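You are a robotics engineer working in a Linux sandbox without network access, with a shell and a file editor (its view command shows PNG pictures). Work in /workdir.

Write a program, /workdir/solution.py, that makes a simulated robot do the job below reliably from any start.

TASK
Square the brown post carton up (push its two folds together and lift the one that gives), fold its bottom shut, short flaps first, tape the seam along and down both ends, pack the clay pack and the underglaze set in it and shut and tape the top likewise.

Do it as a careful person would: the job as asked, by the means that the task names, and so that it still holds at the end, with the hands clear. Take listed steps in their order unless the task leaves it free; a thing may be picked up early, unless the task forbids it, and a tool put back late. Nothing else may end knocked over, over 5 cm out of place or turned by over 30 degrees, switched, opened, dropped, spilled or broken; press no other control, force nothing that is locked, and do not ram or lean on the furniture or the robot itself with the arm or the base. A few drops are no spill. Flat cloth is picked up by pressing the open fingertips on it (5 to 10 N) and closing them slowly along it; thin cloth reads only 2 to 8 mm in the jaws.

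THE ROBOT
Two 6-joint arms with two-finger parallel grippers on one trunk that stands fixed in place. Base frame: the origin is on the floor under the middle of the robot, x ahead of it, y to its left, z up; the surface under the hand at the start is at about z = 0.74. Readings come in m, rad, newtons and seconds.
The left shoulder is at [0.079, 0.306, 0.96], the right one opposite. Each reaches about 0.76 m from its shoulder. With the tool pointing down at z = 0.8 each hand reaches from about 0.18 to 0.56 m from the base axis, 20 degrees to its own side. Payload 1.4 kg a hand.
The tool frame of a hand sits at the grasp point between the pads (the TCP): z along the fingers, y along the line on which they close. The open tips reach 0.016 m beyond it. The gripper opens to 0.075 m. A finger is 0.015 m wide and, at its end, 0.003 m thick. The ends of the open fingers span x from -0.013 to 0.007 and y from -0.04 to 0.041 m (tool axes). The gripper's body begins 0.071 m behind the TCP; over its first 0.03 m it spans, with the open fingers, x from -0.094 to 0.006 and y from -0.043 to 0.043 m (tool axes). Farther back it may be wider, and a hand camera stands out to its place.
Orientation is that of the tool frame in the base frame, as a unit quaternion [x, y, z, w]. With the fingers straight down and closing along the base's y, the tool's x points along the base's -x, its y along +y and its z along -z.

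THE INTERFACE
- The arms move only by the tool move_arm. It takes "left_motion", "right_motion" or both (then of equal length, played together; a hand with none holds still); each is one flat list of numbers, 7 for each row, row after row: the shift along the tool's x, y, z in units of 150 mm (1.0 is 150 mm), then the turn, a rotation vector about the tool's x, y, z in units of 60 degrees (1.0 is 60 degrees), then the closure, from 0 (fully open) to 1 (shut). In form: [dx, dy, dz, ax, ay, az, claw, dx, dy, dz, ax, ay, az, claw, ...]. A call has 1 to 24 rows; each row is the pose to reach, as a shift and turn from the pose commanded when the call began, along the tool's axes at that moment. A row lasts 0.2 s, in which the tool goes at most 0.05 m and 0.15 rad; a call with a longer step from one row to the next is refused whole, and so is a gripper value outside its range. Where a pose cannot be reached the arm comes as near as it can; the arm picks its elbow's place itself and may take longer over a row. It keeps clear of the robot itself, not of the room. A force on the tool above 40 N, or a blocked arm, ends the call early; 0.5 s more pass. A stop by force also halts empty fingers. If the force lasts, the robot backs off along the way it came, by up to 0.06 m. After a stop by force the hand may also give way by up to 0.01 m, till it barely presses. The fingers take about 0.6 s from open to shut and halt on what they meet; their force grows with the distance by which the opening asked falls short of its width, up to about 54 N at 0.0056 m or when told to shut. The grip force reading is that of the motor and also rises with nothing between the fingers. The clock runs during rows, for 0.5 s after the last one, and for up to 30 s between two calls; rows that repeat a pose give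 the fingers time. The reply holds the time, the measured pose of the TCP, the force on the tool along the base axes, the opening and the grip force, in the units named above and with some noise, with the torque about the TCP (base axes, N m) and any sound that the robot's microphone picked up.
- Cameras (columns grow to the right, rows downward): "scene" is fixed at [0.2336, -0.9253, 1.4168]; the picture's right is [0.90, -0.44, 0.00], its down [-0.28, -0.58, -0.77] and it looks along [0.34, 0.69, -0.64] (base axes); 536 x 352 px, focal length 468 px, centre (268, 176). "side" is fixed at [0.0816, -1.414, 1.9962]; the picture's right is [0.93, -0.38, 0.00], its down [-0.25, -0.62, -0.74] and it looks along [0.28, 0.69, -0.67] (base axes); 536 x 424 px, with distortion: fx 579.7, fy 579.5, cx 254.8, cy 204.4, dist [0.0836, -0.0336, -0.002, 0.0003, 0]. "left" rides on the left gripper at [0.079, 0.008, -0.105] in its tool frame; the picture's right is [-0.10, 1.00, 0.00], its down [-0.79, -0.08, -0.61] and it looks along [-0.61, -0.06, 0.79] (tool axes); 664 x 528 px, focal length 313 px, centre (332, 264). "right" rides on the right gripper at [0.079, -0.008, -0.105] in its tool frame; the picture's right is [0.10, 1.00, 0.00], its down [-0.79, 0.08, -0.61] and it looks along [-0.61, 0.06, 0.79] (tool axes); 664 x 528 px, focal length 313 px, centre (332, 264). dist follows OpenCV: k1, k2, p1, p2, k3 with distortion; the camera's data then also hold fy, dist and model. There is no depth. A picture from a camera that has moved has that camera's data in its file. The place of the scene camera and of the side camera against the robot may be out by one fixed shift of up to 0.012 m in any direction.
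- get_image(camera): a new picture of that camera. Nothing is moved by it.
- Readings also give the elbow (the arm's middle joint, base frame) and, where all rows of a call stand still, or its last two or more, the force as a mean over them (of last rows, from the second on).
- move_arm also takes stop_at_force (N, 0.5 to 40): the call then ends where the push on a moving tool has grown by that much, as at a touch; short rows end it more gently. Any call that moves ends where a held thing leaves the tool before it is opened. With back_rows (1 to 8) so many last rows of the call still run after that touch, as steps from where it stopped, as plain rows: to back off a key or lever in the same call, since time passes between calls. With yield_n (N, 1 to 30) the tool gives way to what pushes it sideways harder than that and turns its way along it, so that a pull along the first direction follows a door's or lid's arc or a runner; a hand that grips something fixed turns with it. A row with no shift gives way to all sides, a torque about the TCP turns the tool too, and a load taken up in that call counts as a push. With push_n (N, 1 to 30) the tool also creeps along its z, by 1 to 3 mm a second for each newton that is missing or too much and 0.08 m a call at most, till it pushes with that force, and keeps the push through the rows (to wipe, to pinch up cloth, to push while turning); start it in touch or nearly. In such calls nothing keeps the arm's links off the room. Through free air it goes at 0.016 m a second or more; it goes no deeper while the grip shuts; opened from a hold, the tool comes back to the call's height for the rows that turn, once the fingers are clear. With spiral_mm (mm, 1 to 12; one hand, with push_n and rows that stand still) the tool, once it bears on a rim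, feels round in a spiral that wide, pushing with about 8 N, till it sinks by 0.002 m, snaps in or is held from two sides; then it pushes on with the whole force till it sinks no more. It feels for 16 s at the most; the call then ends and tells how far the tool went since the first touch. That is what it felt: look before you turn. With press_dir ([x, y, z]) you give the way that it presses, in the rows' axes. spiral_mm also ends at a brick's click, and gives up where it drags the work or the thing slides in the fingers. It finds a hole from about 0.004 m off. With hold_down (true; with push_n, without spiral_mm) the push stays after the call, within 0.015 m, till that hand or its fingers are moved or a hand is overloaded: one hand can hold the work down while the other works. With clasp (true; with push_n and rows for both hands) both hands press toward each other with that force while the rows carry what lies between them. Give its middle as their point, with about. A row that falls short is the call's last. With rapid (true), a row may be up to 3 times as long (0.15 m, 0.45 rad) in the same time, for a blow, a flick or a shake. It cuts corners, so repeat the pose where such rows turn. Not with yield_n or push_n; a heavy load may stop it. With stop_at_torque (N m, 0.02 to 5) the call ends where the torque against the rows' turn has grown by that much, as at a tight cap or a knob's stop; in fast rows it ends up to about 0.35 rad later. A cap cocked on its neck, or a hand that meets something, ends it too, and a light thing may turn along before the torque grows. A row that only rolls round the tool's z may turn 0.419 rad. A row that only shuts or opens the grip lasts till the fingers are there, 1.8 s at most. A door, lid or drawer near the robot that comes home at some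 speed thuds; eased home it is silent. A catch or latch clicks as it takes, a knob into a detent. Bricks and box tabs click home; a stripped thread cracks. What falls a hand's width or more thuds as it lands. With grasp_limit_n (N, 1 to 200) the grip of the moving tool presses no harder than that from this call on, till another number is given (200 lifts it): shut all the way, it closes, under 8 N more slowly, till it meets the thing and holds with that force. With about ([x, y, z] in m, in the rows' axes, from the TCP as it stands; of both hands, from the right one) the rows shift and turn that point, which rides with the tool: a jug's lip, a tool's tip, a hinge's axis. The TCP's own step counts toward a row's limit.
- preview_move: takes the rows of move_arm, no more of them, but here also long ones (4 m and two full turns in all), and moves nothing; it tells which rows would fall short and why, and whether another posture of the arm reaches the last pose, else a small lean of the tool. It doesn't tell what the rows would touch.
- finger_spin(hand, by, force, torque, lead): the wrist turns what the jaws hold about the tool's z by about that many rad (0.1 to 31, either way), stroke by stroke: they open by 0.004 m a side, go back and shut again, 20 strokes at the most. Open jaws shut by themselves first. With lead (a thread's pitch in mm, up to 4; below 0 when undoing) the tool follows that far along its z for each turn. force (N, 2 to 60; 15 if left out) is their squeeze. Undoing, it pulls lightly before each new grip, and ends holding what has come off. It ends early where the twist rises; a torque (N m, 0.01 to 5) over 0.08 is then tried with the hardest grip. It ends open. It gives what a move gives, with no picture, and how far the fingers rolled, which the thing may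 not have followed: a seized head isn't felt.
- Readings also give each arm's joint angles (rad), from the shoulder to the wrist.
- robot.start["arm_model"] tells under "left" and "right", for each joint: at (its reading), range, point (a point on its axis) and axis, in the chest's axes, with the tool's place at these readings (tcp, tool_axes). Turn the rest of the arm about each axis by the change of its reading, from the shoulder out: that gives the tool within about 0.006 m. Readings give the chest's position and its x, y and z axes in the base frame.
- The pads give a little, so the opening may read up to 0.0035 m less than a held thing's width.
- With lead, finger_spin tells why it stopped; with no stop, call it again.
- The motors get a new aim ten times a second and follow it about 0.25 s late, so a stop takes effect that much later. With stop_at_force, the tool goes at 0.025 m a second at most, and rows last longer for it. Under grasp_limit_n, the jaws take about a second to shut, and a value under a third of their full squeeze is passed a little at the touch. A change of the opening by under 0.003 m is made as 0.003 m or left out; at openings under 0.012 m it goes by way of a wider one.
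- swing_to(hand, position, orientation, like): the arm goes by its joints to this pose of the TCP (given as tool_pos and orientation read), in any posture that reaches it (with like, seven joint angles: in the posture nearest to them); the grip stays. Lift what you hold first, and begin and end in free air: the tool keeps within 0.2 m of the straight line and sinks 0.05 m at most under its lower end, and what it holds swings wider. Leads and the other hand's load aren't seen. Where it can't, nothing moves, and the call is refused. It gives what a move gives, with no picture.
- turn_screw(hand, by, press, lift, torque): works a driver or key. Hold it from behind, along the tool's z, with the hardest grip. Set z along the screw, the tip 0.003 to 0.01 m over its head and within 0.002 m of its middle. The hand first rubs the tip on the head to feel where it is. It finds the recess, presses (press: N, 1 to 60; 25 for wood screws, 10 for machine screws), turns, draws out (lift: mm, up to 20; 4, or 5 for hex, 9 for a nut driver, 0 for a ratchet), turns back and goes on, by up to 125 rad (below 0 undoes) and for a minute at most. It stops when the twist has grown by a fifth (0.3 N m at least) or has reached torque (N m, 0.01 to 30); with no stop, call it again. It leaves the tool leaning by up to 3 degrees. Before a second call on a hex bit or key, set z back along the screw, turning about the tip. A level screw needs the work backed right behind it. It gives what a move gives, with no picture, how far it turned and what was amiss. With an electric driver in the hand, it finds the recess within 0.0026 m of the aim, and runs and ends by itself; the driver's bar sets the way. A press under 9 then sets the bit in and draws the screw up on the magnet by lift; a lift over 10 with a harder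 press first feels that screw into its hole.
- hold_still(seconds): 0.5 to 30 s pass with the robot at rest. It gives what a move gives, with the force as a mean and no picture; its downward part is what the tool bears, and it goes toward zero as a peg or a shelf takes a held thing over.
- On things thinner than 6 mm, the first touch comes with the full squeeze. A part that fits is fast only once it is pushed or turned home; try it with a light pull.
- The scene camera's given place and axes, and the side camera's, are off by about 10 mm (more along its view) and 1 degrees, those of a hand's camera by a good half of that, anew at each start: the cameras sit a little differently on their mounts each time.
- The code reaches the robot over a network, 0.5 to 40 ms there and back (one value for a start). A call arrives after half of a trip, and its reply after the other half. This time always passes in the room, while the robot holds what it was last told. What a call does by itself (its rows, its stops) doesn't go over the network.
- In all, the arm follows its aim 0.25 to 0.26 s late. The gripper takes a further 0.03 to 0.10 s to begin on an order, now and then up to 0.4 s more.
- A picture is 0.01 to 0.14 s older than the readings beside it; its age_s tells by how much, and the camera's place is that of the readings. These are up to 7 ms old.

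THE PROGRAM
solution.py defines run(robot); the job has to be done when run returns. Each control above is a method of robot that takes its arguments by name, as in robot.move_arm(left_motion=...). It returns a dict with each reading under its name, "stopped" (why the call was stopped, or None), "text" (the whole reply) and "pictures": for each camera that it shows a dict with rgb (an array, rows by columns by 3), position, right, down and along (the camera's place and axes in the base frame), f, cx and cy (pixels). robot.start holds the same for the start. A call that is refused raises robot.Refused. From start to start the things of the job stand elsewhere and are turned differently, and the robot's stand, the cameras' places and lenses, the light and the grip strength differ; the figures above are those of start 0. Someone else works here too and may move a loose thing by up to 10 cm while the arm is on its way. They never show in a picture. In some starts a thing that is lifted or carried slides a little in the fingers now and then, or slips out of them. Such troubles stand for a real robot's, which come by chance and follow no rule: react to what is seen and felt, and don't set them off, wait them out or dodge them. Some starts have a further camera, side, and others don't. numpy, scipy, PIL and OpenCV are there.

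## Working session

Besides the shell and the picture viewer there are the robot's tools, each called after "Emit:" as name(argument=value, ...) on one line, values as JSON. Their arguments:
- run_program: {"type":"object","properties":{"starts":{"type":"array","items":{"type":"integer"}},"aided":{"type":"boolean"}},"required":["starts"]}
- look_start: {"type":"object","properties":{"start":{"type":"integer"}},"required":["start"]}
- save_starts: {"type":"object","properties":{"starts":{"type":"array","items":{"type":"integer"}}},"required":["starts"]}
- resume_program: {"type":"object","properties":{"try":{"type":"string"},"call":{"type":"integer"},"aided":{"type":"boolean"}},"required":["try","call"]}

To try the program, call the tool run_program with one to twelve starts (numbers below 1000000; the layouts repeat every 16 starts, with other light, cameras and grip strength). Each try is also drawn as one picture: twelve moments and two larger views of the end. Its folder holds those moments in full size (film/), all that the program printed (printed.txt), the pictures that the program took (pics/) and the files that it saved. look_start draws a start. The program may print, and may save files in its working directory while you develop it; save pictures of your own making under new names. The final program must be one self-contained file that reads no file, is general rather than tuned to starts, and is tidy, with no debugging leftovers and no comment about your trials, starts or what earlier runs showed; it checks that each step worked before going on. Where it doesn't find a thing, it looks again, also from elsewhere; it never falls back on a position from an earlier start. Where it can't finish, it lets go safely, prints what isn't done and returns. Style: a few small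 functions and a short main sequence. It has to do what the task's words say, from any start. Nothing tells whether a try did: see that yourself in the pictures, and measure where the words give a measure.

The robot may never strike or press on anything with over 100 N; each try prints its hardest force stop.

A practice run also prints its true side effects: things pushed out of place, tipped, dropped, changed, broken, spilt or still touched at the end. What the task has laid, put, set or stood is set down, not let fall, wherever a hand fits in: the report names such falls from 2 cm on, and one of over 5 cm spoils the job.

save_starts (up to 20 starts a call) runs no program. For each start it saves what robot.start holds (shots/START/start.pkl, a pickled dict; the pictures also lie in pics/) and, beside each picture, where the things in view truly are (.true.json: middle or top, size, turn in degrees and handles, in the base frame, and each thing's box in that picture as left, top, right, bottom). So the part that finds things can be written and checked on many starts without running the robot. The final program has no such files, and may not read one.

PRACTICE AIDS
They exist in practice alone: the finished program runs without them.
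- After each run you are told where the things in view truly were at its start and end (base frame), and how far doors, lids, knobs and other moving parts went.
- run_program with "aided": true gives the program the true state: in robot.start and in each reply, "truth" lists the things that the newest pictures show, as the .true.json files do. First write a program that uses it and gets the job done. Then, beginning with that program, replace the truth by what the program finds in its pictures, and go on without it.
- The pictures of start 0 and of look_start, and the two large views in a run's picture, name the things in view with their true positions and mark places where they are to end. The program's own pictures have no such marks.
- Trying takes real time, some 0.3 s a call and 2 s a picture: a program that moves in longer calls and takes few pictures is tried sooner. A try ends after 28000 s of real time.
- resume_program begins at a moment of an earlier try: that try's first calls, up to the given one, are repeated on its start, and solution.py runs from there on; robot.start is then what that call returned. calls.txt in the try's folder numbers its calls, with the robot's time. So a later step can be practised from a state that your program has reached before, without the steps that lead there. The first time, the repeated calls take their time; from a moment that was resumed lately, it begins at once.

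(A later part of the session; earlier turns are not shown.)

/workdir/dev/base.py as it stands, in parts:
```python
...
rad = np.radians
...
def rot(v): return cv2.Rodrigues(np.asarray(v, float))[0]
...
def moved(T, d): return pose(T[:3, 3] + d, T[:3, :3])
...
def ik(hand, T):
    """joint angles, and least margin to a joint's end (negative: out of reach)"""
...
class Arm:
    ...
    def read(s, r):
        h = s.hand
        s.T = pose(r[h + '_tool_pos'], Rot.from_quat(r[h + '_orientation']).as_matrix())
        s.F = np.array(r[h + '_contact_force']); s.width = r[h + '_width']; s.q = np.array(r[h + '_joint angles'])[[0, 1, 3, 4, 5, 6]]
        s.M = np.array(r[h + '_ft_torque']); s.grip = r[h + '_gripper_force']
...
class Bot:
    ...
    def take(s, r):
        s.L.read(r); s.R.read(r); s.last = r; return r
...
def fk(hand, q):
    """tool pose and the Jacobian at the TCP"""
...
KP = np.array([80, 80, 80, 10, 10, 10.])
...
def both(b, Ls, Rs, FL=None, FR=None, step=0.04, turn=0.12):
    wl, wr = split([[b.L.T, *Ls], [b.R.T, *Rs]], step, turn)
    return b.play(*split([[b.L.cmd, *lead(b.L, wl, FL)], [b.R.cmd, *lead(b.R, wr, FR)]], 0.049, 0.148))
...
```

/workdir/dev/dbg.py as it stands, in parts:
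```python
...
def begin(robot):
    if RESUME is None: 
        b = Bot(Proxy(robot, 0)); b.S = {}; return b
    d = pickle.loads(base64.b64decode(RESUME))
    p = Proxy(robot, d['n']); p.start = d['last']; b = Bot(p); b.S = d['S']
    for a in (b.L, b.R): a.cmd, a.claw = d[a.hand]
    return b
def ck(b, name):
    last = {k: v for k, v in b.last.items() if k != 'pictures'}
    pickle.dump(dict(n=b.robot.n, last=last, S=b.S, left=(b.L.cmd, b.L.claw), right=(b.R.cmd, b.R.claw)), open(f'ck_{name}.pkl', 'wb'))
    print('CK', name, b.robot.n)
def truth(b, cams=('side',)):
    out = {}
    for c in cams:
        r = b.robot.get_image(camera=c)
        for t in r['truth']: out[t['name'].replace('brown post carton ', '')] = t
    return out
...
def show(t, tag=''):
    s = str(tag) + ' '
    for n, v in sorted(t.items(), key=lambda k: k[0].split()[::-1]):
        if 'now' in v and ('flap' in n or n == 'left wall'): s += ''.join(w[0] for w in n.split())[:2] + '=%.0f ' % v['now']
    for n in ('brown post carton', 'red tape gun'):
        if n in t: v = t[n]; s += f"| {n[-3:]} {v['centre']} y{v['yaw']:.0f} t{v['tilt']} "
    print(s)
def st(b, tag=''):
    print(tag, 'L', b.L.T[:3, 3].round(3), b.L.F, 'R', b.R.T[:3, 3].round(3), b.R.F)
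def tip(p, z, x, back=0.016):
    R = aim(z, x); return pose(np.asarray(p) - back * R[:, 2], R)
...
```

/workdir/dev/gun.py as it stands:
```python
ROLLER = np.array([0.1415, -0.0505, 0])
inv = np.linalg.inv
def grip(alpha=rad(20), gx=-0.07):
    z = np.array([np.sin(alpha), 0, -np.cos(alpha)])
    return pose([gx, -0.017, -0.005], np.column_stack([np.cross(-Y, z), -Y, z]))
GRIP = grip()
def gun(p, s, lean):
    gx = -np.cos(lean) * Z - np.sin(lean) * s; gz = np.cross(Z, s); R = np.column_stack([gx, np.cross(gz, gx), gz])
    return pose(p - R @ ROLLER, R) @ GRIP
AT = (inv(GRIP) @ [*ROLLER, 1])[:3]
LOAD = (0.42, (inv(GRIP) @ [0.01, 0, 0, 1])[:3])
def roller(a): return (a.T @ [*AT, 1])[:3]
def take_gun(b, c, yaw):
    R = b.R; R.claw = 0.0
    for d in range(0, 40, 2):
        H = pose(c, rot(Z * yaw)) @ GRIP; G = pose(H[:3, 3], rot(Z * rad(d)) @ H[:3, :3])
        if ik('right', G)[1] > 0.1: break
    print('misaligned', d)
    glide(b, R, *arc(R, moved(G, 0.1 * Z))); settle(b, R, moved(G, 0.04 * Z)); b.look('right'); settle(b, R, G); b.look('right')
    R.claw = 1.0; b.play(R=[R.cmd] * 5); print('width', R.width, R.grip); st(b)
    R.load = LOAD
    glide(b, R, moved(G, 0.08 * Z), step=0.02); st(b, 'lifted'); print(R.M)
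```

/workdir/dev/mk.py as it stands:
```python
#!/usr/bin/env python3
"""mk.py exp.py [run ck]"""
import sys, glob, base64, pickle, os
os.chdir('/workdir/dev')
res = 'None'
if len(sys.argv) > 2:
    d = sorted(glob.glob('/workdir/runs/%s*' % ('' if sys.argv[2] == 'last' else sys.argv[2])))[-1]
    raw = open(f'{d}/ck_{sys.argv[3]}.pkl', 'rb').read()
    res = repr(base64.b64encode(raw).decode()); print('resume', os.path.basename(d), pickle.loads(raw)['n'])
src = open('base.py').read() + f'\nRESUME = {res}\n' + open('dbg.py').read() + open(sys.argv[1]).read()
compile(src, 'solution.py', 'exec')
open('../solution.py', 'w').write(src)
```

Emit:
resume_program(try="026_start4", call=131, aided=true)

```text
start 4: the program ran to its end; ended at 424 s after 18 calls; force stops 0; side effects: post carton back bottom is still touched; post carton front bottom is still touched; picture: runs/027_start4/film.png
truly, at the start (base frame, m): brown post carton middle [0.503, -0.067, 0.742], turned -91.0 degrees; clay pack middle [0.441, 0.291, 0.757], turned -136.0 degrees; brown post carton inside top [0.459, -0.066, 0.818], turned -91.0 degrees; underglaze set middle [0.432, 0.163, 0.758], turned 16.0 degrees; red tape gun middle [0.511, -0.511, 0.769], turned 27.0 degrees; brown post carton left bottom flap middle [0.419, -0.03, 0.748], turned to 0.0 degrees (shut 90.0, open 0.0); brown post carton front bottom flap middle [0.415, -0.065, 0.742], turned to 0.0 degrees (shut 90.0, open 0.0); brown post carton left wall middle [0.504, -0.032, 0.748], turned to 2.0 degrees (shut 90.0, open 0.0); brown post carton right bottom flap middle [0.414, -0.25, 0.744], turned to -0.0 degrees (shut 90.0, open 0.0); brown post carton back bottom flap middle [0.411, -0.215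, 0.751], turned to 0.0 degrees (shut 90.0, open 0.0); brown post carton right wall middle [0.499, -0.252, 0.744], turned to 2.0 degrees (shut 90.0, open 0.0); brown post carton left top flap middle [0.589, -0.034, 0.748], turned to 0.0 degrees (shut 90.0, open 0.0); brown post carton back wall middle [0.5, -0.217, 0.751], turned to 178.0 degrees (shut 90.0, open 0.0); brown post carton front top flap middle [0.592, -0.069, 0.742], turned to 0.0 degrees (shut 90.0, open 0.0); cloths class drawer middle [0.434, -0.892, 1.005], slid to 0.0 (shut 0.0, open 0.176); kidneys class drawer middle [0.434, -0.892, 0.897], slid to 0.0 (shut 0.0, open 0.176)
truly, at the end (base frame, m): brown post carton middle [0.372, -0.085, 0.866], turned -93.0 degrees; clay pack middle [0.441, 0.291, 0.757], turned -136.0 degrees; brown post carton inside top [0.449, -0.089, 0.911], turned -93.0 degrees; underglaze set middle [0.432, 0.164, 0.758], turned 16.0 degrees; brown post carton front bottom flap middle [0.382, -0.085, 0.954], turned to 13.9 degrees (shut 90.0, open 0.0); brown post carton back bottom flap middle [0.504, -0.087, 0.948], turned to 35.3 degrees (shut 90.0, open 0.0); brown post carton right bottom flap middle [0.445, -0.16, 0.913], turned to 90.2 degrees (shut 90.0, open 0.0); brown post carton left bottom flap middle [0.454, -0.013, 0.914], turned to 87.7 degrees (shut 90.0, open 0.0); brown post carton back wall middle [0.526, -0.088, 0.866], turned to 88.4 degrees (shut 90.0, open 0.0); brown post carton right wall middle [0.444, -0.198, 0.866], turned to 91.6 degrees (shut 90.0, open 0.0); brown post carton left wall middle [0.455, 0.025, 0.866], turned to 91.6 degrees (shut 90.0, open 0.0); brown post carton front top flap middle [0.372, -0.085, 0.778], turned to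 0.1 degrees (shut 90.0, open 0.0); brown post carton back top flap middle [0.52, -0.088, 0.777], turned to 8.2 degrees (shut 90.0, open 0.0); brown post carton right top flap middle [0.444, -0.198, 0.781], turned to -0.0 degrees (shut 90.0, open 0.0); carton leaflet middle [0.826, -0.261, 0.873], turned -86.0 degrees; red tape gun middle [0.511, -0.511, 0.769], turned 27.0 degrees
truly, parts that move: brown post carton left bottom flap turns from 90 (shut) to 0 (open) degrees: 0 at the start, 0 to 143.1 on the way, 87.7 at the end; brown post carton front bottom flap turns from 90 (shut) to 0 (open) degrees: 0 at the start, 0 to 14.9 on the way, 13.9 at the end; brown post carton left wall turns from 90 (shut) to 0 (open) degrees: 2 at the start, 2 to 92.1 on the way, 91.6 at the end; brown post carton right bottom flap turns from 90 (shut) to 0 (open) degrees: -0 at the start, -0 to 148.8 on the way, 90.2 at the end; brown post carton back bottom flap turns from 90 (shut) to 0 (open) degrees: 0 at the start, 0 to 35.3 on the way, 35.3 at the end; brown post carton right wall turns from 90 (shut) to 0 (open) degrees: 2 at the start, 2 to 92.1 on the way, 91.6 at the end; brown post carton left top flap turns from 90 (shut) to 0 (open) degrees: 0 at the start, 0 to 0 on the way, 0 at the end; brown post carton back wall turns from 90 (shut) to 0 (open) degrees: 178 at the start, 87.9 to 178 on the way, 88.4 at the end
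 L [ 0.438 -0.018  0.902] [-0.7 -0.9  2. ] R [ 0.443 -0.156  0.894] [0.3 0.9 1.6]
 bb=1 fb=0 lb=122 rb=132 bt=1 ft=1 rt=-0 lw=90 | ton [0.359, -0.091, 0.866] y-87 t90 | gun [0.511, -0.511, 0.769] y27 t0 
 L [ 0.437 -0.017  0.873] [-2.2 -1.   2.3] R [ 0.441 -0.158  0.867] [-0.2  1.6  1.9]
 bb=1 fb=0 lb=141 rb=148 bt=1 ft=1 rt=-0 lw=90 | ton [0.359, -0.091, 0.866] y-87 t90 | gun [0.511, -0.511, 0.769] y27 t0 
released bb=1 fb=0 lb=87 rb=90 bt=1 ft=1 rt=-0 lw=90 | ton [0.359, -0.09, 0.866] y-87 t90 | gun [0.511, -0.511, 0.769] y27 t0 
[ 0.4355 -0.086   0.866 ] [ 0.049  -0.9988  0.    ]
CK short 139
 L [ 0.323 -0.066  0.976] [ 1.8 -0.7  2.2] R [ 0.542 -0.107  0.972] [7.  2.4 2.2]
 bb=1 fb=0 lb=87 rb=90 bt=1 ft=1 rt=-0 lw=90 | ton [0.359, -0.09, 0.866] y-87 t90 
 L [ 0.365 -0.068  0.982] [-3.3 -0.4  2.2] R [ 0.506 -0.11   0.99 ] [6.4 0.4 0.9]
 bb=10 fb=8 lb=87 rb=90 bt=1 ft=1 rt=-0 lw=92 | ton [0.359, -0.09, 0.866] y-91 t90 | gun [0.511, -0.511, 0.769] y27 t0 
 L [ 0.37  -0.07   0.973] [-4.8 -0.2  4.5] R [ 0.501 -0.11   0.989] [ 6.3 -0.8  4.5]
 bb=14 fb=12 lb=87 rb=90 bt=1 ft=0 rt=-0 lw=92 | ton [0.359, -0.09, 0.866] y-91 t90 | gun [0.511, -0.511, 0.769] y27 t0 
 L [ 0.384 -0.074  0.957] [-6.2 -0.6  4.5] R [ 0.495 -0.108  0.976] [ 3.8 -1.4  6.4]
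 bb=34 fb=15 lb=88 rb=90 bt=12 ft=-2 rt=-0 lw=92 | ton [0.374, -0.089, 0.866] y-91 t91 | gun [0.511, -0.511, 0.769] y27 t0 
 L [ 0.373 -0.066  0.94 ] [-3.1  0.6  6.4] R [ 0.498 -0.112  0.969] [1.5 0.7 6.4]
 bb=35 fb=14 lb=88 rb=90 bt=8 ft=0 rt=-0 lw=92 | ton [0.372, -0.085, 0.866] y-93 t90 | gun [0.511, -0.511, 0.769] y27 t0 
CK long 149
```

```bash
cd /workdir; python3 dev/mon.py last 'scene@-8:' 4 1.3 170,20,410,260
```

```text
/workdir/runs/027_start4 8 (624, 1248, 3)
```

View /workdir/v/a.png

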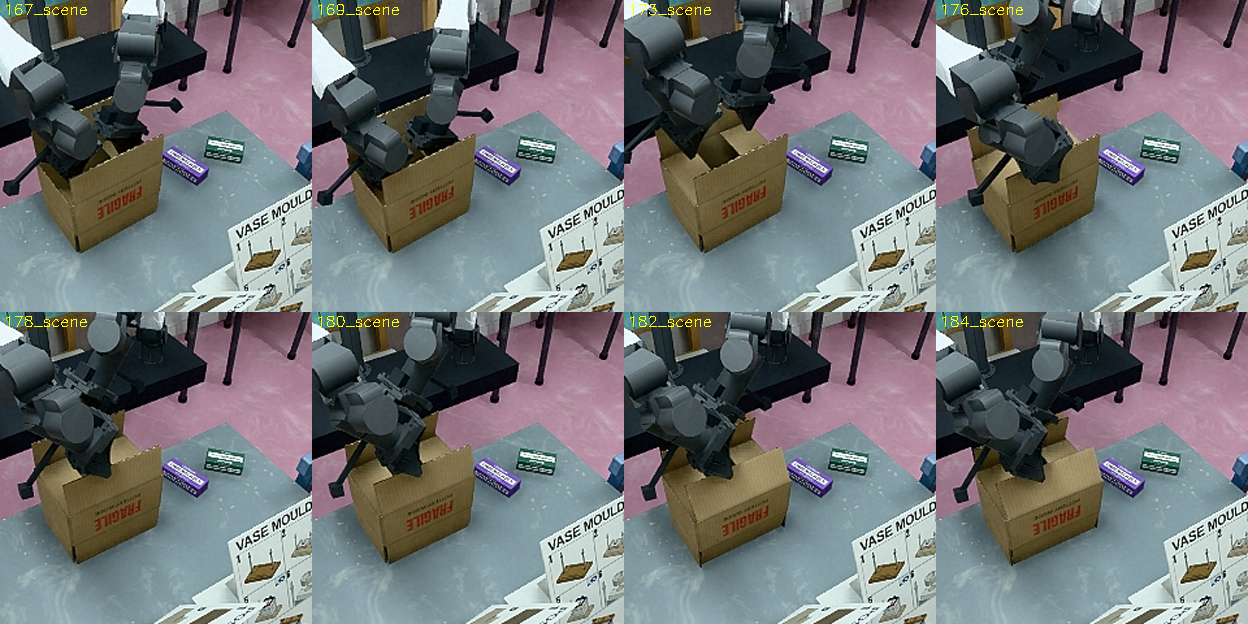

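```bash
cd /workdir/dev; cat > h3.py <<'E'
def run(robot):
    b = begin(robot); R, L = b.R, b.L
    c, u = b.S['c'], b.S['u']; v = np.cross(Z, u)
    def Q(sg, w, h):
        p = np.r_[c[:2], 0.9175 + h] + sg * w * v + sg * 0.015 * u
        return tip(p, -sg * u * 0.7 + 0.15 * v - 0.75 * Z, -Z)
    def pair(*A, f=(0, 0)):
        both(b, [Q(-1, *a) for a in A], [Q(1, *a) for a in A], f[0] * v - f[1] * Z, -f[0] * v - f[1] * Z, step=0.015)
        st(b, A[-1]); show(truth(b, ['scene']))
    both(b, [moved(L.T, 0.06 * Z), Q(-1, 0.11, 0.13), Q(-1, 0.11, 0.055)], [moved(R.T, 0.06 * Z), Q(1, 0.11, 0.13), Q(1, 0.11, 0.055)])
    pair((0.085, 0.055), (0.06, 0.055), f=(3.5, 1))
    pair((0.04, 0.052), f=(4, 3))
    pair((0.028, 0.035), f=(3, 4))
    pair((0.022, 0.015), f=(1.5, 5))
    pair((0.022, 0.005), f=(0, 7))
    ck(b, 'long')
E
python3 mk.py h3.py 027 short
```

```text
resume 027_start4 139
```

Emit:
resume_program(try="027_start4", call=139, aided=true)

```text
start 4: the program ran to its end; ended at 420 s after 11 calls; force stops 0; side effects: post carton back bottom is still touched; post carton front bottom is still touched; picture: runs/028_start4/film.png
truly, at the start (base frame, m): brown post carton middle [0.503, -0.067, 0.742], turned -91.0 degrees; clay pack middle [0.441, 0.291, 0.757], turned -136.0 degrees; brown post carton inside top [0.459, -0.066, 0.818], turned -91.0 degrees; underglaze set middle [0.432, 0.163, 0.758], turned 16.0 degrees; red tape gun middle [0.511, -0.511, 0.769], turned 27.0 degrees; brown post carton left bottom flap middle [0.419, -0.03, 0.748], turned to 0.0 degrees (shut 90.0, open 0.0); brown post carton front bottom flap middle [0.415, -0.065, 0.742], turned to 0.0 degrees (shut 90.0, open 0.0); brown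 post carton left wall middle [0.504, -0.032, 0.748], turned to 2.0 degrees (shut 90.0, open 0.0); brown post carton right bottom flap middle [0.414, -0.25, 0.744], turned to -0.0 degrees (shut 90.0, open 0.0); brown post carton back bottom flap middle [0.411, -0.215, 0.751], turned to 0.0 degrees (shut 90.0, open 0.0); brown post carton right wall middle [0.499, -0.252, 0.744], turned to 2.0 degrees (shut 90.0, open 0.0); brown post carton left top flap middle [0.589, -0.034, 0.748], turned to 0.0 degrees (shut 90.0, open 0.0); brown post carton back wall middle [0.5, -0.217, 0.751], turned to 178.0 degrees (shut 90.0, open 0.0); brown post carton front top flap middle [0.592, -0.069, 0.742], turned to 0.0 degrees (shut 90.0, open 0.0); cloths class drawer middle [0.434, -0.892, 1.005], slid to 0.0 (shut 0.0, open 0.176); kidneys class drawer middle [0.434, -0.892, 0.897], slid to 0.0 (shut 0.0, open 0.176)
truly, at the end (base frame, m): brown post carton middle [0.365, -0.085, 0.866], turned -97.0 degrees; clay pack middle [0.441, 0.291, 0.757], turned -136.0 degrees; brown post carton inside top [0.441, -0.094, 0.911], turned -97.0 degrees; underglaze set middle [0.432, 0.164, 0.758], turned 16.0 degrees; brown post carton back bottom flap middle [0.495, -0.095, 0.947], turned to 36.6 degrees (shut 90.0, open 0.0); brown post carton front bottom flap middle [0.378, -0.086, 0.953], turned to 20.0 degrees (shut 90.0, open 0.0); brown post carton right bottom flap middle [0.432, -0.164, 0.913], turned to 90.3 degrees (shut 90.0, open 0.0); brown post carton back wall middle [0.518, -0.098, 0.866], turned to 88.3 degrees (shut 90.0, open 0.0); brown post carton left bottom flap middle [0.451, -0.018, 0.914], turned to 87.9 degrees (shut 90.0, open 0.0); brown post carton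 right wall middle [0.429, -0.202, 0.866], turned to 91.7 degrees (shut 90.0, open 0.0); brown post carton left wall middle [0.454, 0.02, 0.866], turned to 91.7 degrees (shut 90.0, open 0.0); brown post carton front top flap middle [0.361, -0.084, 0.777], turned to -5.3 degrees (shut 90.0, open 0.0); brown post carton back top flap middle [0.513, -0.097, 0.777], turned to 6.8 degrees (shut 90.0, open 0.0); brown post carton right top flap middle [0.428, -0.202, 0.781], turned to -0.0 degrees (shut 90.0, open 0.0); carton leaflet middle [0.826, -0.261, 0.873], turned -86.0 degrees; red tape gun middle [0.511, -0.511, 0.769], turned 27.0 degrees
truly, parts that move: brown post carton left bottom flap turns from 90 (shut) to 0 (open) degrees: 0 at the start, 0 to 143.1 on the way, 87.9 at the end; brown post carton front bottom flap turns from 90 (shut) to 0 (open) degrees: 0 at the start, 0 to 30.8 on the way, 20 at the end; brown post carton left wall turns from 90 (shut) to 0 (open) degrees: 2 at the start, 2 to 92 on the way, 91.7 at the end; brown post carton right bottom flap turns from 90 (shut) to 0 (open) degrees: -0 at the start, -0 to 148.8 on the way, 90.3 at the end; brown post carton back bottom flap turns from 90 (shut) to 0 (open) degrees: 0 at the start, 0 to 36.6 on the way, 36.6 at the end; brown post carton right wall turns from 90 (shut) to 0 (open) degrees: 2 at the start, 2 to 92 on the way, 91.7 at the end; brown post carton left top flap turns from 90 (shut) to 0 (open) degrees: 0 at the start, 0 to 0 on the way, 0 at the end; brown post carton back wall turns from 90 (shut) to 0 (open) degrees: 178 at the start, 88 to 178 on the way, 88.3 at the end
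(0.06, 0.055) L [ 0.365 -0.058  0.978] [-5.9  0.6  0.8] R [ 0.498 -0.115  0.98 ] [ 8.1 -1.2  1.7]
 bb=14 fb=11 lb=87 rb=90 bt=0 ft=1 rt=-0 lw=92 | ton [0.355, -0.085, 0.866] y-96 t90 | gun [0.511, -0.511, 0.769] y27 t0 
(0.04, 0.052) L [ 0.377 -0.058  0.976] [-9.4  3.6  1.1] R [ 0.486 -0.116  0.976] [ 9.7 -0.3  2.4]
 bb=23 fb=22 lb=87 rb=90 bt=0 ft=0 rt=-0 lw=92 | ton [0.356, -0.084, 0.866] y-97 t90 | gun [0.511, -0.511, 0.769] y27 t0 
(0.028, 0.035) L [ 0.383 -0.059  0.966] [-6.6  1.1  6.8] R [ 0.484 -0.116  0.974] [ 7.7 -0.9  6.3]
 bb=27 fb=31 lb=88 rb=90 bt=2 ft=-1 rt=-0 lw=92 | ton [0.358, -0.084, 0.866] y-97 t90 | gun [0.511, -0.511, 0.769] y27 t0 
(0.022, 0.015) L [ 0.374 -0.06   0.942] [-6.4  0.1  8.8] R [ 0.49  -0.116  0.964] [ 7.8 -1.1  7.2]
 bb=33 fb=24 lb=88 rb=90 bt=7 ft=-5 rt=-0 lw=92 | ton [0.365, -0.085, 0.866] y-97 t90 | gun [0.511, -0.511, 0.769] y27 t0 
(0.022, 0.005) L [ 0.371 -0.059  0.937] [-6.2  2.7 16. ] R [ 0.494 -0.116  0.953] [3.9 0.  8.9]
 bb=37 fb=20 lb=88 rb=90 bt=7 ft=-5 rt=-0 lw=92 | ton [0.365, -0.085, 0.866] y-97 t90 | gun [0.511, -0.511, 0.769] y27 t0 
CK long 150
```

```bash
cd /workdir; python3 dev/mon.py last 'scene@-5:' 5 1.1 170,20,410,260
```

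```text
/workdir/runs/028_start4 5 (264, 1320, 3)
```

View /workdir/v/a.png

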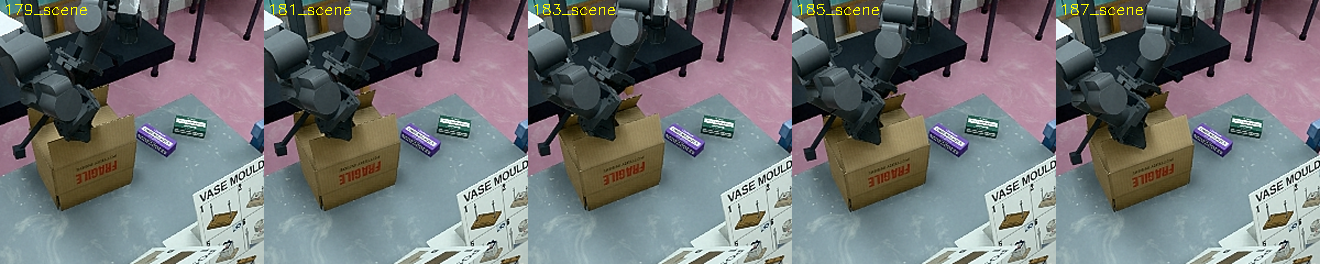

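```bash
cd /workdir; ls runs/028_start4/film | head -20; python3 dev/mon.py last 'scene@-4:-1' 3 3 210,40,350,230; cp v/a.png v/b.png; python3 - <<'E'
import cv2
im=cv2.imread('/workdir/runs/028_start4/film.png'); print(im.shape)
E
```

```text
00_384s.png
01_408s.png
02_408s.png
03_415s.png
04_416s.png
05_416s.png
06_417s.png
07_417s.png
08_418s.png
09_420s.png
10_420s.png
11_420s.png
/workdir/runs/028_start4 3 (570, 1260, 3)
(1000, 1280, 3)
```

View /workdir/v/b.png

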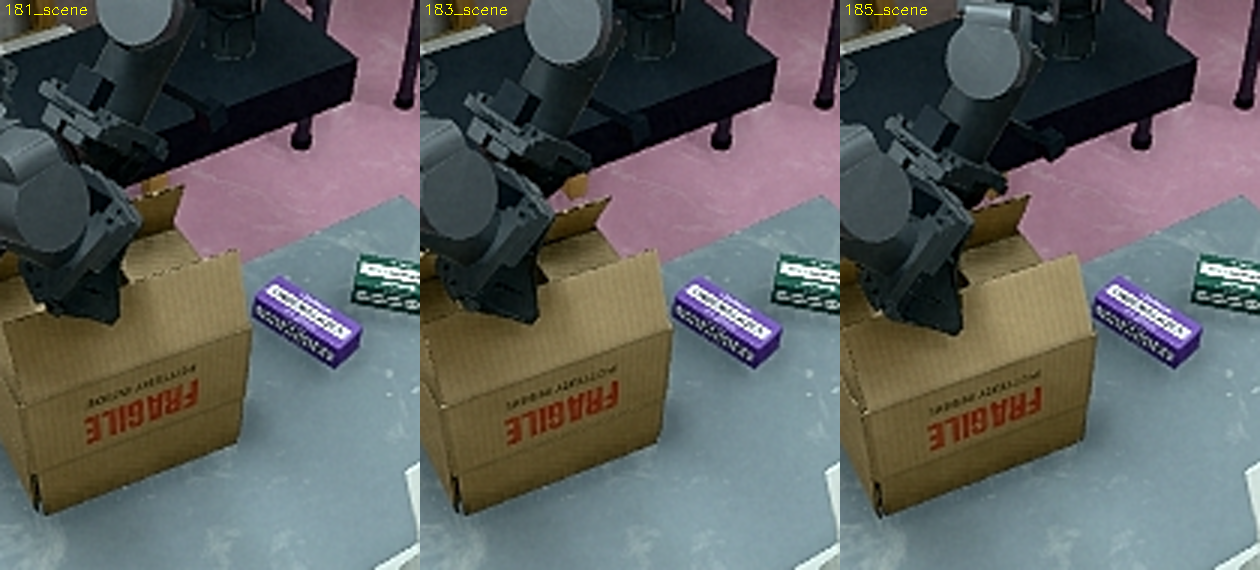

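```bash
cd /workdir/dev; cat >> base.py <<'E'
def spring(a, d, at=0.016):
    """the force at the fingertips that holds the soft arm back by d"""
    T, J = fk(a.hand, a.q); r = T[:3, :3] @ (at * Z if np.isscalar(at) else at)
    P = J[:3] + np.cross(J[3:].T, r).T
    return np.linalg.solve(P @ (P.T / KP[:, None]), d)
def capped(F, most): return F * min(1, most / max(np.linalg.norm(F), 1e-9))
def follow(b, Ls, Rs, FL=np.zeros(3), FR=np.zeros(3), most=14, gain=0.7, each=None):
    for l, r in zip(Ls, Rs):
        both(b, [l], [r], FL, FR, step=0.015)
        FL = capped(FL + gain * spring(b.L, (l - b.L.T)[:3] @ [0, 0, 0.016, 1]), most)
        FR = capped(FR + gain * spring(b.R, (r - b.R.T)[:3] @ [0, 0, 0.016, 1]), most)
        if each: each(FL, FR)
    return FL, FR
E
cat > h3.py <<'E'
def run(robot):
    b = begin(robot); R, L = b.R, b.L
    c, u = b.S['c'], b.S['u']; v = np.cross(Z, u)
    def Q(sg, w, h):
        p = np.r_[c[:2], 0.9175 + 0.012 + h] + sg * w * v + sg * 0.005 * u
        return tip(p, -sg * u * 0.7 + 0.15 * v - 0.75 * Z, -Z)
    both(b, [moved(L.T, 0.06 * Z), Q(-1, 0.11, 0.13), Q(-1, 0.11, 0.06), Q(-1, 0.085, 0.06)], [moved(R.T, 0.06 * Z), Q(1, 0.11, 0.13), Q(1, 0.11, 0.06), Q(1, 0.085, 0.06)])
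    A = [(0.078 - 0.06 * np.sin(t), 0.06 * np.cos(t)) for t in rad(np.arange(10, 91, 10))]
    def each(FL, FR): st(b); print('   ff', FL.round(1), FR.round(1)); show(truth(b, ['scene']))
    FL, FR = follow(b, [Q(-1, *a) for a in A], [Q(1, *a) for a in A], 2 * v, -2 * v, each=each)
    b.S.update(FL=FL, FR=FR)
    ck(b, 'long')
E
python3 mk.py h3.py 027 short
```

```text
resume 027_start4 139
```

Emit:
resume_program(try="027_start4", call=139, aided=true)

```text
start 4: the program ran to its end; ended at 422 s after 19 calls; force stops 0; side effects: post carton back bottom is still touched; post carton front bottom is still touched; picture: runs/029_start4/film.png
truly, at the start (base frame, m): brown post carton middle [0.503, -0.067, 0.742], turned -91.0 degrees; clay pack middle [0.441, 0.291, 0.757], turned -136.0 degrees; brown post carton inside top [0.459, -0.066, 0.818], turned -91.0 degrees; underglaze set middle [0.432, 0.163, 0.758], turned 16.0 degrees; red tape gun middle [0.511, -0.511, 0.769], turned 27.0 degrees; brown post carton left bottom flap middle [0.419, -0.03, 0.748], turned to 0.0 degrees (shut 90.0, open 0.0); brown post carton front bottom flap middle [0.415, -0.065, 0.742], turned to 0.0 degrees (shut 90.0, open 0.0); brown post carton left wall middle [0.504, -0.032, 0.748], turned to 2.0 degrees (shut 90.0, open 0.0); brown post carton right bottom flap middle [0.414, -0.25, 0.744], turned to -0.0 degrees (shut 90.0, open 0.0); brown post carton back bottom flap middle [0.411, -0.215, 0.751], turned to 0.0 degrees (shut 90.0, open 0.0); brown post carton right wall middle [0.499, -0.252, 0.744], turned to 2.0 degrees (shut 90.0, open 0.0); brown post carton left top flap middle [0.589, -0.034, 0.748], turned to 0.0 degrees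 (shut 90.0, open 0.0); brown post carton back wall middle [0.5, -0.217, 0.751], turned to 178.0 degrees (shut 90.0, open 0.0); brown post carton front top flap middle [0.592, -0.069, 0.742], turned to 0.0 degrees (shut 90.0, open 0.0); cloths class drawer middle [0.434, -0.892, 1.005], slid to 0.0 (shut 0.0, open 0.176); kidneys class drawer middle [0.434, -0.892, 0.897], slid to 0.0 (shut 0.0, open 0.176)
truly, at the end (base frame, m): brown post carton middle [0.361, -0.085, 0.866], turned -90.0 degrees; clay pack middle [0.441, 0.291, 0.757], turned -136.0 degrees; brown post carton inside top [0.438, -0.085, 0.911], turned -90.0 degrees; underglaze set middle [0.432, 0.164, 0.758], turned 16.0 degrees; brown post carton front bottom flap middle [0.399, -0.085, 0.918], turned to 88.9 degrees (shut 90.0, open 0.0); brown post carton back bottom flap middle [0.477, -0.084, 0.921], turned to 84.2 degrees (shut 90.0, open 0.0); brown post carton right bottom flap middle [0.438, -0.158, 0.913], turned to 90.3 degrees (shut 90.0, open 0.0); brown post carton left bottom flap middle [0.438, -0.011, 0.913], turned to 89.6 degrees (shut 90.0, open 0.0); brown post carton back wall middle [0.515, -0.084, 0.866], turned to 89.8 degrees (shut 90.0, open 0.0); brown post carton right wall middle [0.438, -0.196, 0.866], turned to 90.2 degrees (shut 90.0, open 0.0); brown post carton left wall middle [0.437, 0.027, 0.866], turned to 90.2 degrees (shut 90.0, open 0.0); brown post carton front top flap middle [0.361, -0.085, 0.778], turned to 0.2 degrees (shut 90.0, open 0.0); brown post carton back top flap middle [0.512, -0.084, 0.778], turned to 3.2 degrees (shut 90.0, open 0.0); brown post carton right top flap middle [0.438, -0.196, 0.781], turned to -0.0 degrees (shut 90.0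, open 0.0); carton leaflet middle [0.826, -0.261, 0.873], turned -86.0 degrees; red tape gun middle [0.511, -0.511, 0.769], turned 27.0 degrees
truly, parts that move: brown post carton left bottom flap turns from 90 (shut) to 0 (open) degrees: 0 at the start, 0 to 89.6 on the way, 89.6 at the end; brown post carton front bottom flap turns from 90 (shut) to 0 (open) degrees: 0 at the start, 0 to 88.9 on the way, 88.9 at the end; brown post carton left wall turns from 90 (shut) to 0 (open) degrees: 2 at the start, 2 to 91.9 on the way, 90.2 at the end; brown post carton right bottom flap turns from 90 (shut) to 0 (open) degrees: -0 at the start, -0 to 90.4 on the way, 90.3 at the end; brown post carton back bottom flap turns from 90 (shut) to 0 (open) degrees: 0 at the start, 0 to 84.2 on the way, 84.2 at the end; brown post carton right wall turns from 90 (shut) to 0 (open) degrees: 2 at the start, 2 to 91.9 on the way, 90.2 at the end; brown post carton left top flap turns from 90 (shut) to 0 (open) degrees: 0 at the start, 0 to 0 on the way, -0 at the end; brown post carton back wall turns from 90 (shut) to 0 (open) degrees: 178 at the start, 88.1 to 178 on the way, 89.8 at the end
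 L [ 0.362 -0.075  0.999] [-7.   1.9 -1.4] R [ 0.504 -0.1    1.   ] [ 7.8 -0.1  2.4]
   ff [2.2 0.4 0.2] [-2.3  0.   0.1]
 bb=7 fb=7 lb=87 rb=90 bt=0 ft=1 lt=-0 rt=-0 lw=91 | ton [0.355, -0.089, 0.866] y-88 t90 
 L [ 0.368 -0.075  0.999] [-5.5  1.7 -0.6] R [ 0.498 -0.1    0.999] [ 7.9 -0.2  1.7]
   ff [ 3.   0.3 -0.2] [-3.   0.   0.2]
 bb=11 fb=11 lb=87 rb=90 bt=0 ft=1 lt=-0 rt=-0 lw=91 | ton [0.355, -0.089, 0.866] y-88 t90 
 L [ 0.375 -0.075  0.995] [-7.8  1.5 -0.4] R [ 0.494 -0.1    0.997] [ 7.9 -0.5  0.8]
   ff [ 4.2  0.1 -0.9] [-4.3 -0.1  0.1]
 bb=15 fb=15 lb=87 rb=90 bt=0 ft=1 lt=-0 rt=-0 lw=92 | ton [0.357, -0.089, 0.866] y-90 t90 
 L [ 0.386 -0.075  0.991] [-7.1  1.4  1.2] R [ 0.482 -0.101  0.993] [ 4.2 -1.7 -1.1]
   ff [ 5.2 -0.1 -1.8] [-5.1  0.1 -0.6]
 bb=23 fb=25 lb=87 rb=90 bt=0 ft=1 lt=-0 rt=-0 lw=92 | ton [0.357, -0.089, 0.866] y-90 t90 
 L [ 0.399 -0.074  0.984] [-8.2  1.2  1.9] R [ 0.474 -0.101  0.989] [10.7 -0.8  2.4]
   ff [ 5.4 -0.1 -2.3] [-5.6  0.6 -1.9]
 bb=31 fb=38 lb=87 rb=90 bt=0 ft=1 lt=-0 rt=-0 lw=92 | ton [0.357, -0.089, 0.866] y-90 t90 
 L [ 0.402 -0.074  0.979] [-9.1  1.4  3.4] R [ 0.475 -0.1    0.986] [12.3 -1.5  7.6]
   ff [ 6.4 -0.7 -3.7] [-6.6  1.1 -3.8]
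 bb=31 fb=42 lb=87 rb=90 bt=0 ft=1 lt=-0 rt=-0 lw=92 | ton [0.357, -0.088, 0.866] y-90 t90 
 L [ 0.399 -0.074  0.966] [-12.7   3.7   5. ] R [ 0.469 -0.103  0.971] [11.7 -2.7  4.6]
   ff [ 8.1 -1.3 -5.1] [-7.7  1.7 -4.8]
 bb=44 fb=50 lb=88 rb=90 bt=0 ft=1 lt=-0 rt=-0 lw=91 | ton [0.357, -0.088, 0.866] y-90 t90 
 L [ 0.403 -0.074  0.956] [-16.4   5.1   5.9] R [ 0.466 -0.105  0.96 ] [17.8 -4.1  7.4]
   ff [ 9.6 -1.7 -6.3] [-8.7  2.5 -6.1]
 bb=54 fb=62 lb=88 rb=90 bt=-0 ft=2 lt=-0 rt=-0 lw=91 | ton [0.356, -0.088, 0.866] y-90 t90 
 L [ 0.414 -0.07   0.934] [-13.6   3.5   5.7] R [ 0.448 -0.105  0.939] [15.6 -3.3  7.6]
   ff [ 9.1 -1.1 -5. ] [-8.2  3.2 -6.2]
 bb=84 fb=89 lb=90 rb=90 bt=3 ft=0 lt=-0 rt=-0 lw=90 | ton [0.361, -0.085, 0.866] y-90 t90 
CK long 158
```

```bash
cd /workdir; python3 dev/mon.py last 'scene@-8::2' 4 2 200,40,360,230
```

```text
/workdir/runs/029_start4 4 (380, 1280, 3)
```

View /workdir/v/a.png

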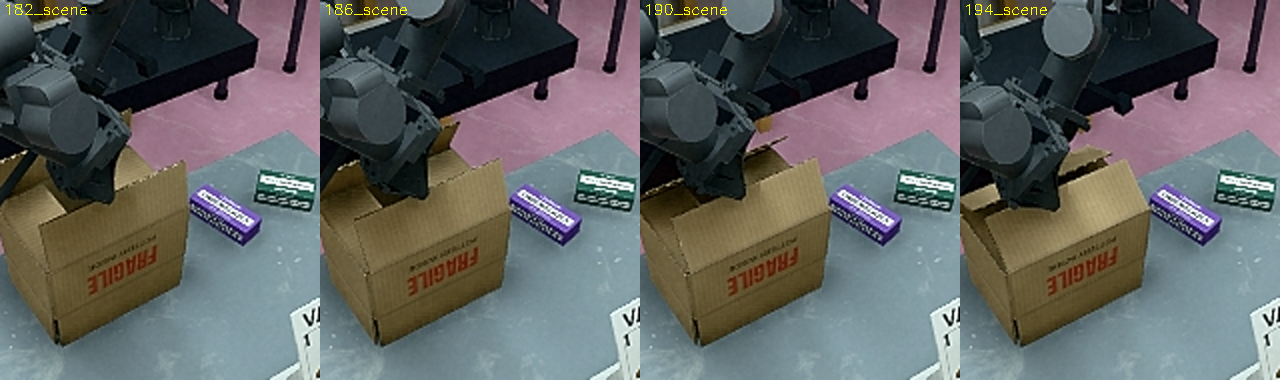

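```bash
cd /workdir/dev; cat base.py gun.py > /tmp/lib.py; cat > /tmp/q.py <<'E'
exec(open('/tmp/lib.py').read())
for psi in (90, 120, 150):
  c = np.array([0.438, -0.085, 0]); s = rot(Z*rad(psi)) @ X
  print('psi', psi)
  for name, p in (('w1', c - 0.125*s + 0.86*Z), ('c1', c - 0.115*s + 0.932*Z), ('mid', c + 0.932*Z), ('c2', c + 0.115*s + 0.932*Z), ('w2', c + 0.125*s + 0.86*Z)):
    print(name, ' '.join('%d:%5.2f' % (l, ik('right', gun(p, s, rad(l)))[1]) for l in range(-40, 101, 10)))
print(gun(c+0.932*Z, Y, rad(30)))
E
python3 /tmp/q.py; ls /workdir/runs/019_start4/pics | head -30; ls /workdir/v
```

```text
psi 90
w1 -40: 0.61 -30: 0.66 -20: 0.72 -10: 0.78 0: 0.84 10: 0.90 20: 0.86 30: 0.68 40: 0.54 50: 0.42 60: 0.32 70: 0.24 80: 0.19 90: 0.16 100:-0.05
c1 -40: 0.82 -30: 0.91 -20: 0.99 -10: 1.07 0: 1.15 10: 1.04 20: 0.84 30: 0.66 40: 0.52 50: 0.40 60: 0.31 70: 0.23 80: 0.17 90: 0.15 100: 0.02
mid -40: 0.71 -30: 0.86 -20: 1.01 -10: 1.14 0: 0.94 10: 0.76 20: 0.62 30: 0.49 40: 0.38 50: 0.28 60: 0.17 70: 0.13 80: 0.08 90: 0.05 100:-0.27
c2 -40: 0.77 -30: 0.97 -20: 1.02 -10: 0.86 0: 0.72 10: 0.42 20: 0.07 30:-0.25 40:-0.54 50:-0.80 60:-1.01 70:-1.17 80:-1.24 90:-0.74 100:-1.40
w2 -40: 0.56 -30: 0.74 -20: 0.95 -10: 0.84 0: 0.71 10: 0.59 20: 0.41 30: 0.03 40:-0.31 50:-0.62 60:-0.90 70:-1.13 80:-1.29 90:-0.87 100:-1.72
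psi 120
w1 -40: 0.50 -30: 0.61 -20: 0.74 -10: 0.90 0: 1.07 10: 1.05 20: 0.96 30: 0.88 40: 0.80 50: 0.74 60: 0.69 70: 0.55 80: 0.26 90:-0.03 100:-0.28
c1 -40: 0.51 -30: 0.63 -20: 0.76 -10: 0.92 0: 1.10 10: 1.24 20: 1.25 30: 1.15 40: 1.06 50: 0.96 60: 0.82 70: 0.72 80: 0.57 90: 0.24 100:-0.08
mid -40: 0.70 -30: 0.84 -20: 1.01 -10: 1.20 0: 1.24 10: 1.24 20: 1.20 30: 0.99 40: 0.82 50: 0.67 60: 0.56 70: 0.47 80: 0.41 90: 0.39 100: 0.10
c2 -40: 0.96 -30: 1.05 -20: 1.14 -10: 1.23 0: 1.24 10: 1.08 20: 0.90 30: 0.73 40: 0.59 50: 0.48 60: 0.38 70: 0.31 80: 0.26 90: 0.23 100: 0.11
w2 -40: 0.75 -30: 0.80 -20: 0.87 -10: 0.95 0: 1.03 10: 1.06 20: 0.87 30: 0.72 40: 0.58 50: 0.47 60: 0.37 70: 0.30 80: 0.24 90: 0.22 100: 0.10
psi 150
w1 -40:-0.71 -30:-0.40 -20:-0.05 -10: 0.32 0: 0.62 10: 0.73 20: 0.86 30: 0.98 40: 0.78 50: 0.59 60: 0.42 70: 0.30 80:-0.06 90:-0.45 100:-0.71
c1 -40:-0.87 -30:-0.62 -20:-0.33 -10:-0.01 0: 0.35 10: 0.72 20: 0.88 30: 1.02 40: 1.01 50: 0.80 60: 0.61 70: 0.43 80: 0.30 90:-0.03 100:-0.45
mid -40: 0.20 -30: 0.37 -20: 0.53 -10: 0.64 0: 0.78 10: 0.95 20: 1.14 30: 1.03 40: 0.88 50: 0.72 60: 0.58 70: 0.44 80: 0.34 90: 0.01 100:-0.41
c2 -40: 0.44 -30: 0.55 -20: 0.69 -10: 0.85 0: 1.05 10: 1.16 20: 1.08 30: 0.99 40: 0.90 50: 0.81 60: 0.70 70: 0.59 80: 0.51 90: 0.14 100:-0.24
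w2 -40: 0.45 -30: 0.57 -20: 0.70 -10: 0.87 0: 0.91 10: 0.85 20: 0.78 30: 0.71 40: 0.65 50: 0.59 60: 0.55 70: 0.54 80: 0.22 90:-0.13 100:-0.42
[[-0.342   0.      0.9397  0.443 ]
 [-0.4698  0.866  -0.171  -0.0083]
 [-0.8138 -0.5    -0.2962  1.1319]
 [ 0.      0.      0.      1.    ]]
000_left.json
000_left.png
000_right.json
000_right.png
000_scene.json
000_scene.png
000_side.json
000_side.png
009_right.json
009_right.png
014_right.json
014_right.png
018_scene.json
018_scene.png
027_scene.json
027_scene.png
029_left.json
029_left.png
036_left.json
036_left.png
038_left.json
038_left.png
039_scene.json
039_scene.png
041_left.json
041_left.png
042_scene.json
042_scene.png
044_left.json
044_left.png
a.png
b.png
right0.png
scene0.png
scenes0.png
scenes1.png
side0.png
```

```bash
cd /workdir; cat dev/rect.py; cat dev/vg.py; python3 dev/mon.py 019 '009_right,014_right' 2 1
```

```text
import json,cv2,numpy as np
def load(f):
    d=json.load(open(f[:-4]+'.json')); d['rgb']=cv2.imread(f); return d
def proj(c,P):
    P=np.asarray(P,float)-c['position']; z=P@np.array(c['along'])
    return np.stack([c['cx']+c['f']*(P@np.array(c['right']))/z, c['cy']+c['f']*(P@np.array(c['down']))/z],-1)
def rect(c,o,ex,ey,xr,yr,s=0.0004):
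    xs=np.arange(xr[0],xr[1],s); ys=np.arange(yr[1],yr[0],-s)
    P=np.array(o)+xs[None,:,None]*ex+ys[:,None,None]*ey
    m=proj(c,P).astype(np.float32); im=cv2.remap(c['rgb'],m[...,0],m[...,1],cv2.INTER_CUBIC)
    for x in np.arange(np.ceil(xr[0]/0.02)*0.02,xr[1],0.02):
        i=int((x-xr[0])/s); cv2.line(im,(i,0),(i,im.shape[0]),(0,255,0) if abs(x)<1e-6 else (200,200,200),1); cv2.putText(im,'%d'%round(x*1000),(i+1,10),0,0.35,(0,255,255),1)
    for y in np.arange(np.ceil(yr[0]/0.02)*0.02,yr[1],0.02):
        i=int((yr[1]-y)/s); cv2.line(im,(0,i),(im.shape[1],i),(0,255,0) if abs(y)<1e-6 else (200,200,200),1); cv2.putText(im,'%d'%round(y*1000),(0,i-1),0,0.35,(0,255,255),1)
    return im
from base import *
import pickle,glob
d=sorted(glob.glob('../runs/*'))[-1]
out=[]
for k in range(4):
    p,T=pickle.load(open(f'{d}/g{k}.pkl','rb'))
    ax=0 if k%2==0 else 1
    s=2600.; W,H=780,760
    a,z=np.meshgrid((np.arange(W)-W/2)/s, 0.03-(H-np.arange(H))/s)
    P=np.zeros((H,W,3)); P[...,ax]=a; P[...,2]=z
    if ax==1: P[...,0]=-0.01
    P=P@T[:3,:3].T+T[:3,3]-p['position']
    u=p['cx']+p['f']*(P@p['right'])/(P@p['along']); v=p['cy']+p['f']*(P@p['down'])/(P@p['along'])
    im=cv2.remap(p['rgb'][...,::-1].copy(),u.astype('f'),v.astype('f'),cv2.INTER_CUBIC)
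    im=(255*(im/255.)**0.6).astype(np.uint8)
    for g in np.arange(-0.14,0.15,0.02):
        x=int(W/2+g*s); cv2.line(im,(x,0),(x,H),(0,255,255) if abs(g)<1e-6 else (255,200,0),1); cv2.putText(im,'%d'%round(g*1000),(x+2,H-5),0,0.45,(0,255,255))
    for g in np.arange(-0.26,0.03,0.02):
        y=int(H+(g-0.03)*s); cv2.line(im,(0,y),(W,y),(0,255,255) if abs(g)<1e-6 else (255,200,0),1); cv2.putText(im,'%d'%round(g*1000),(2,y-2),0,0.45,(0,255,255))
    out.append(im)
cv2.imwrite('../v/a.png',np.vstack([np.hstack(out[:2]),np.hstack(out[2:])]))
/workdir/runs/019_start4 2 (528, 1328, 3)
```

View /workdir/v/a.png

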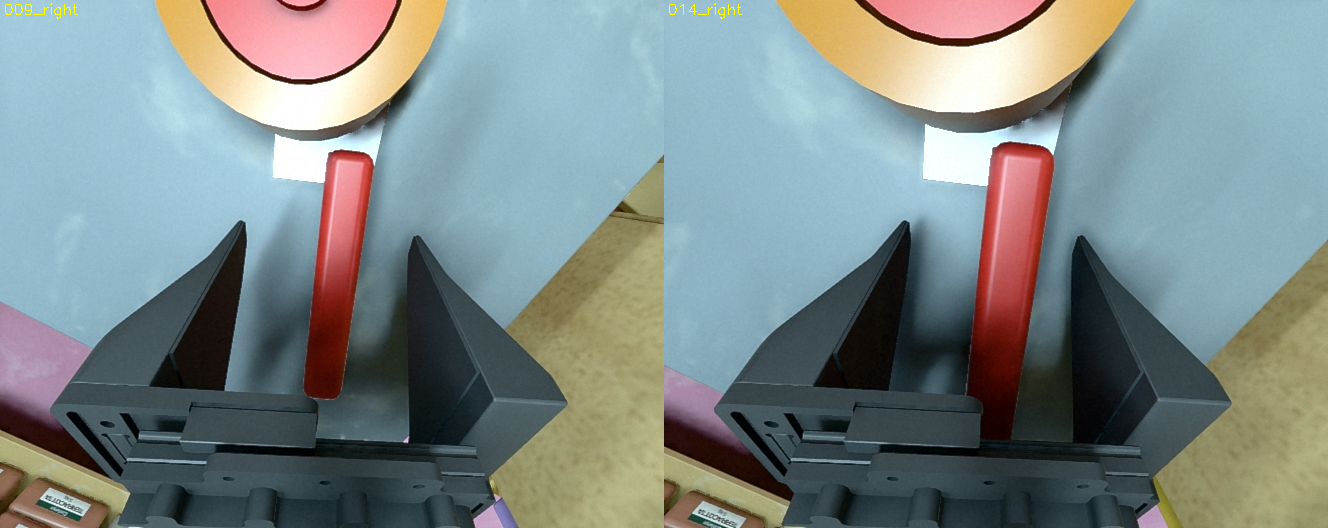

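```bash
cd /workdir/dev; cat > h4.py <<'E'
def run(robot):
    b = begin(robot); R, L = b.R, b.L
    c = np.array([0.438, -0.085, 0]); u = -Y
    def Q(sg, du, w, h, yaw=0):
        uu = rot(Z * rad(yaw)) @ u; v = np.cross(Z, uu)
        p = c + (0.9175 + 0.012 + h) * Z + sg * w * v + sg * du * uu
        return tip(p, -sg * u * 0.6 + 0.15 * X - 0.75 * Z, -Z)
    def pair(*A, f=0):
        both(b, [Q(-1, *a) for a in A], [Q(1, *a) for a in A], -f * Z, -f * Z, step=0.015)
    def see(tag): st(b); show(truth(b, ['scene']), tag)
    pair((0.005, 0.025, 0.02), (0.005, 0.03, 0.07)); see('free')
    pair((0.06, 0.022, 0.07), (0.06, 0.022, 0.04))
    pair((0.06, 0.02, 0.02), (0.06, 0.02, -0.005), f=7); see('down')
    pair(*[(0.06, 0.02, -0.005, y) for y in range(5, 36, 5)], f=7); see('turned')
    ck(b, 'held')
    for n in (4, 4):
        for k in range(n): b.take(b.robot.hold_still(seconds=30))
        pair((0.06, 0.02, 0.06, 35)); see('free')
        ck(b, 'free%d' % b.robot.n)
        pair((0.06, 0.02, -0.005, 35), f=7)
    see('down')
    ck(b, 'end')
E
python3 mk.py h4.py 029 long
```

```text
resume 029_start4 158
```

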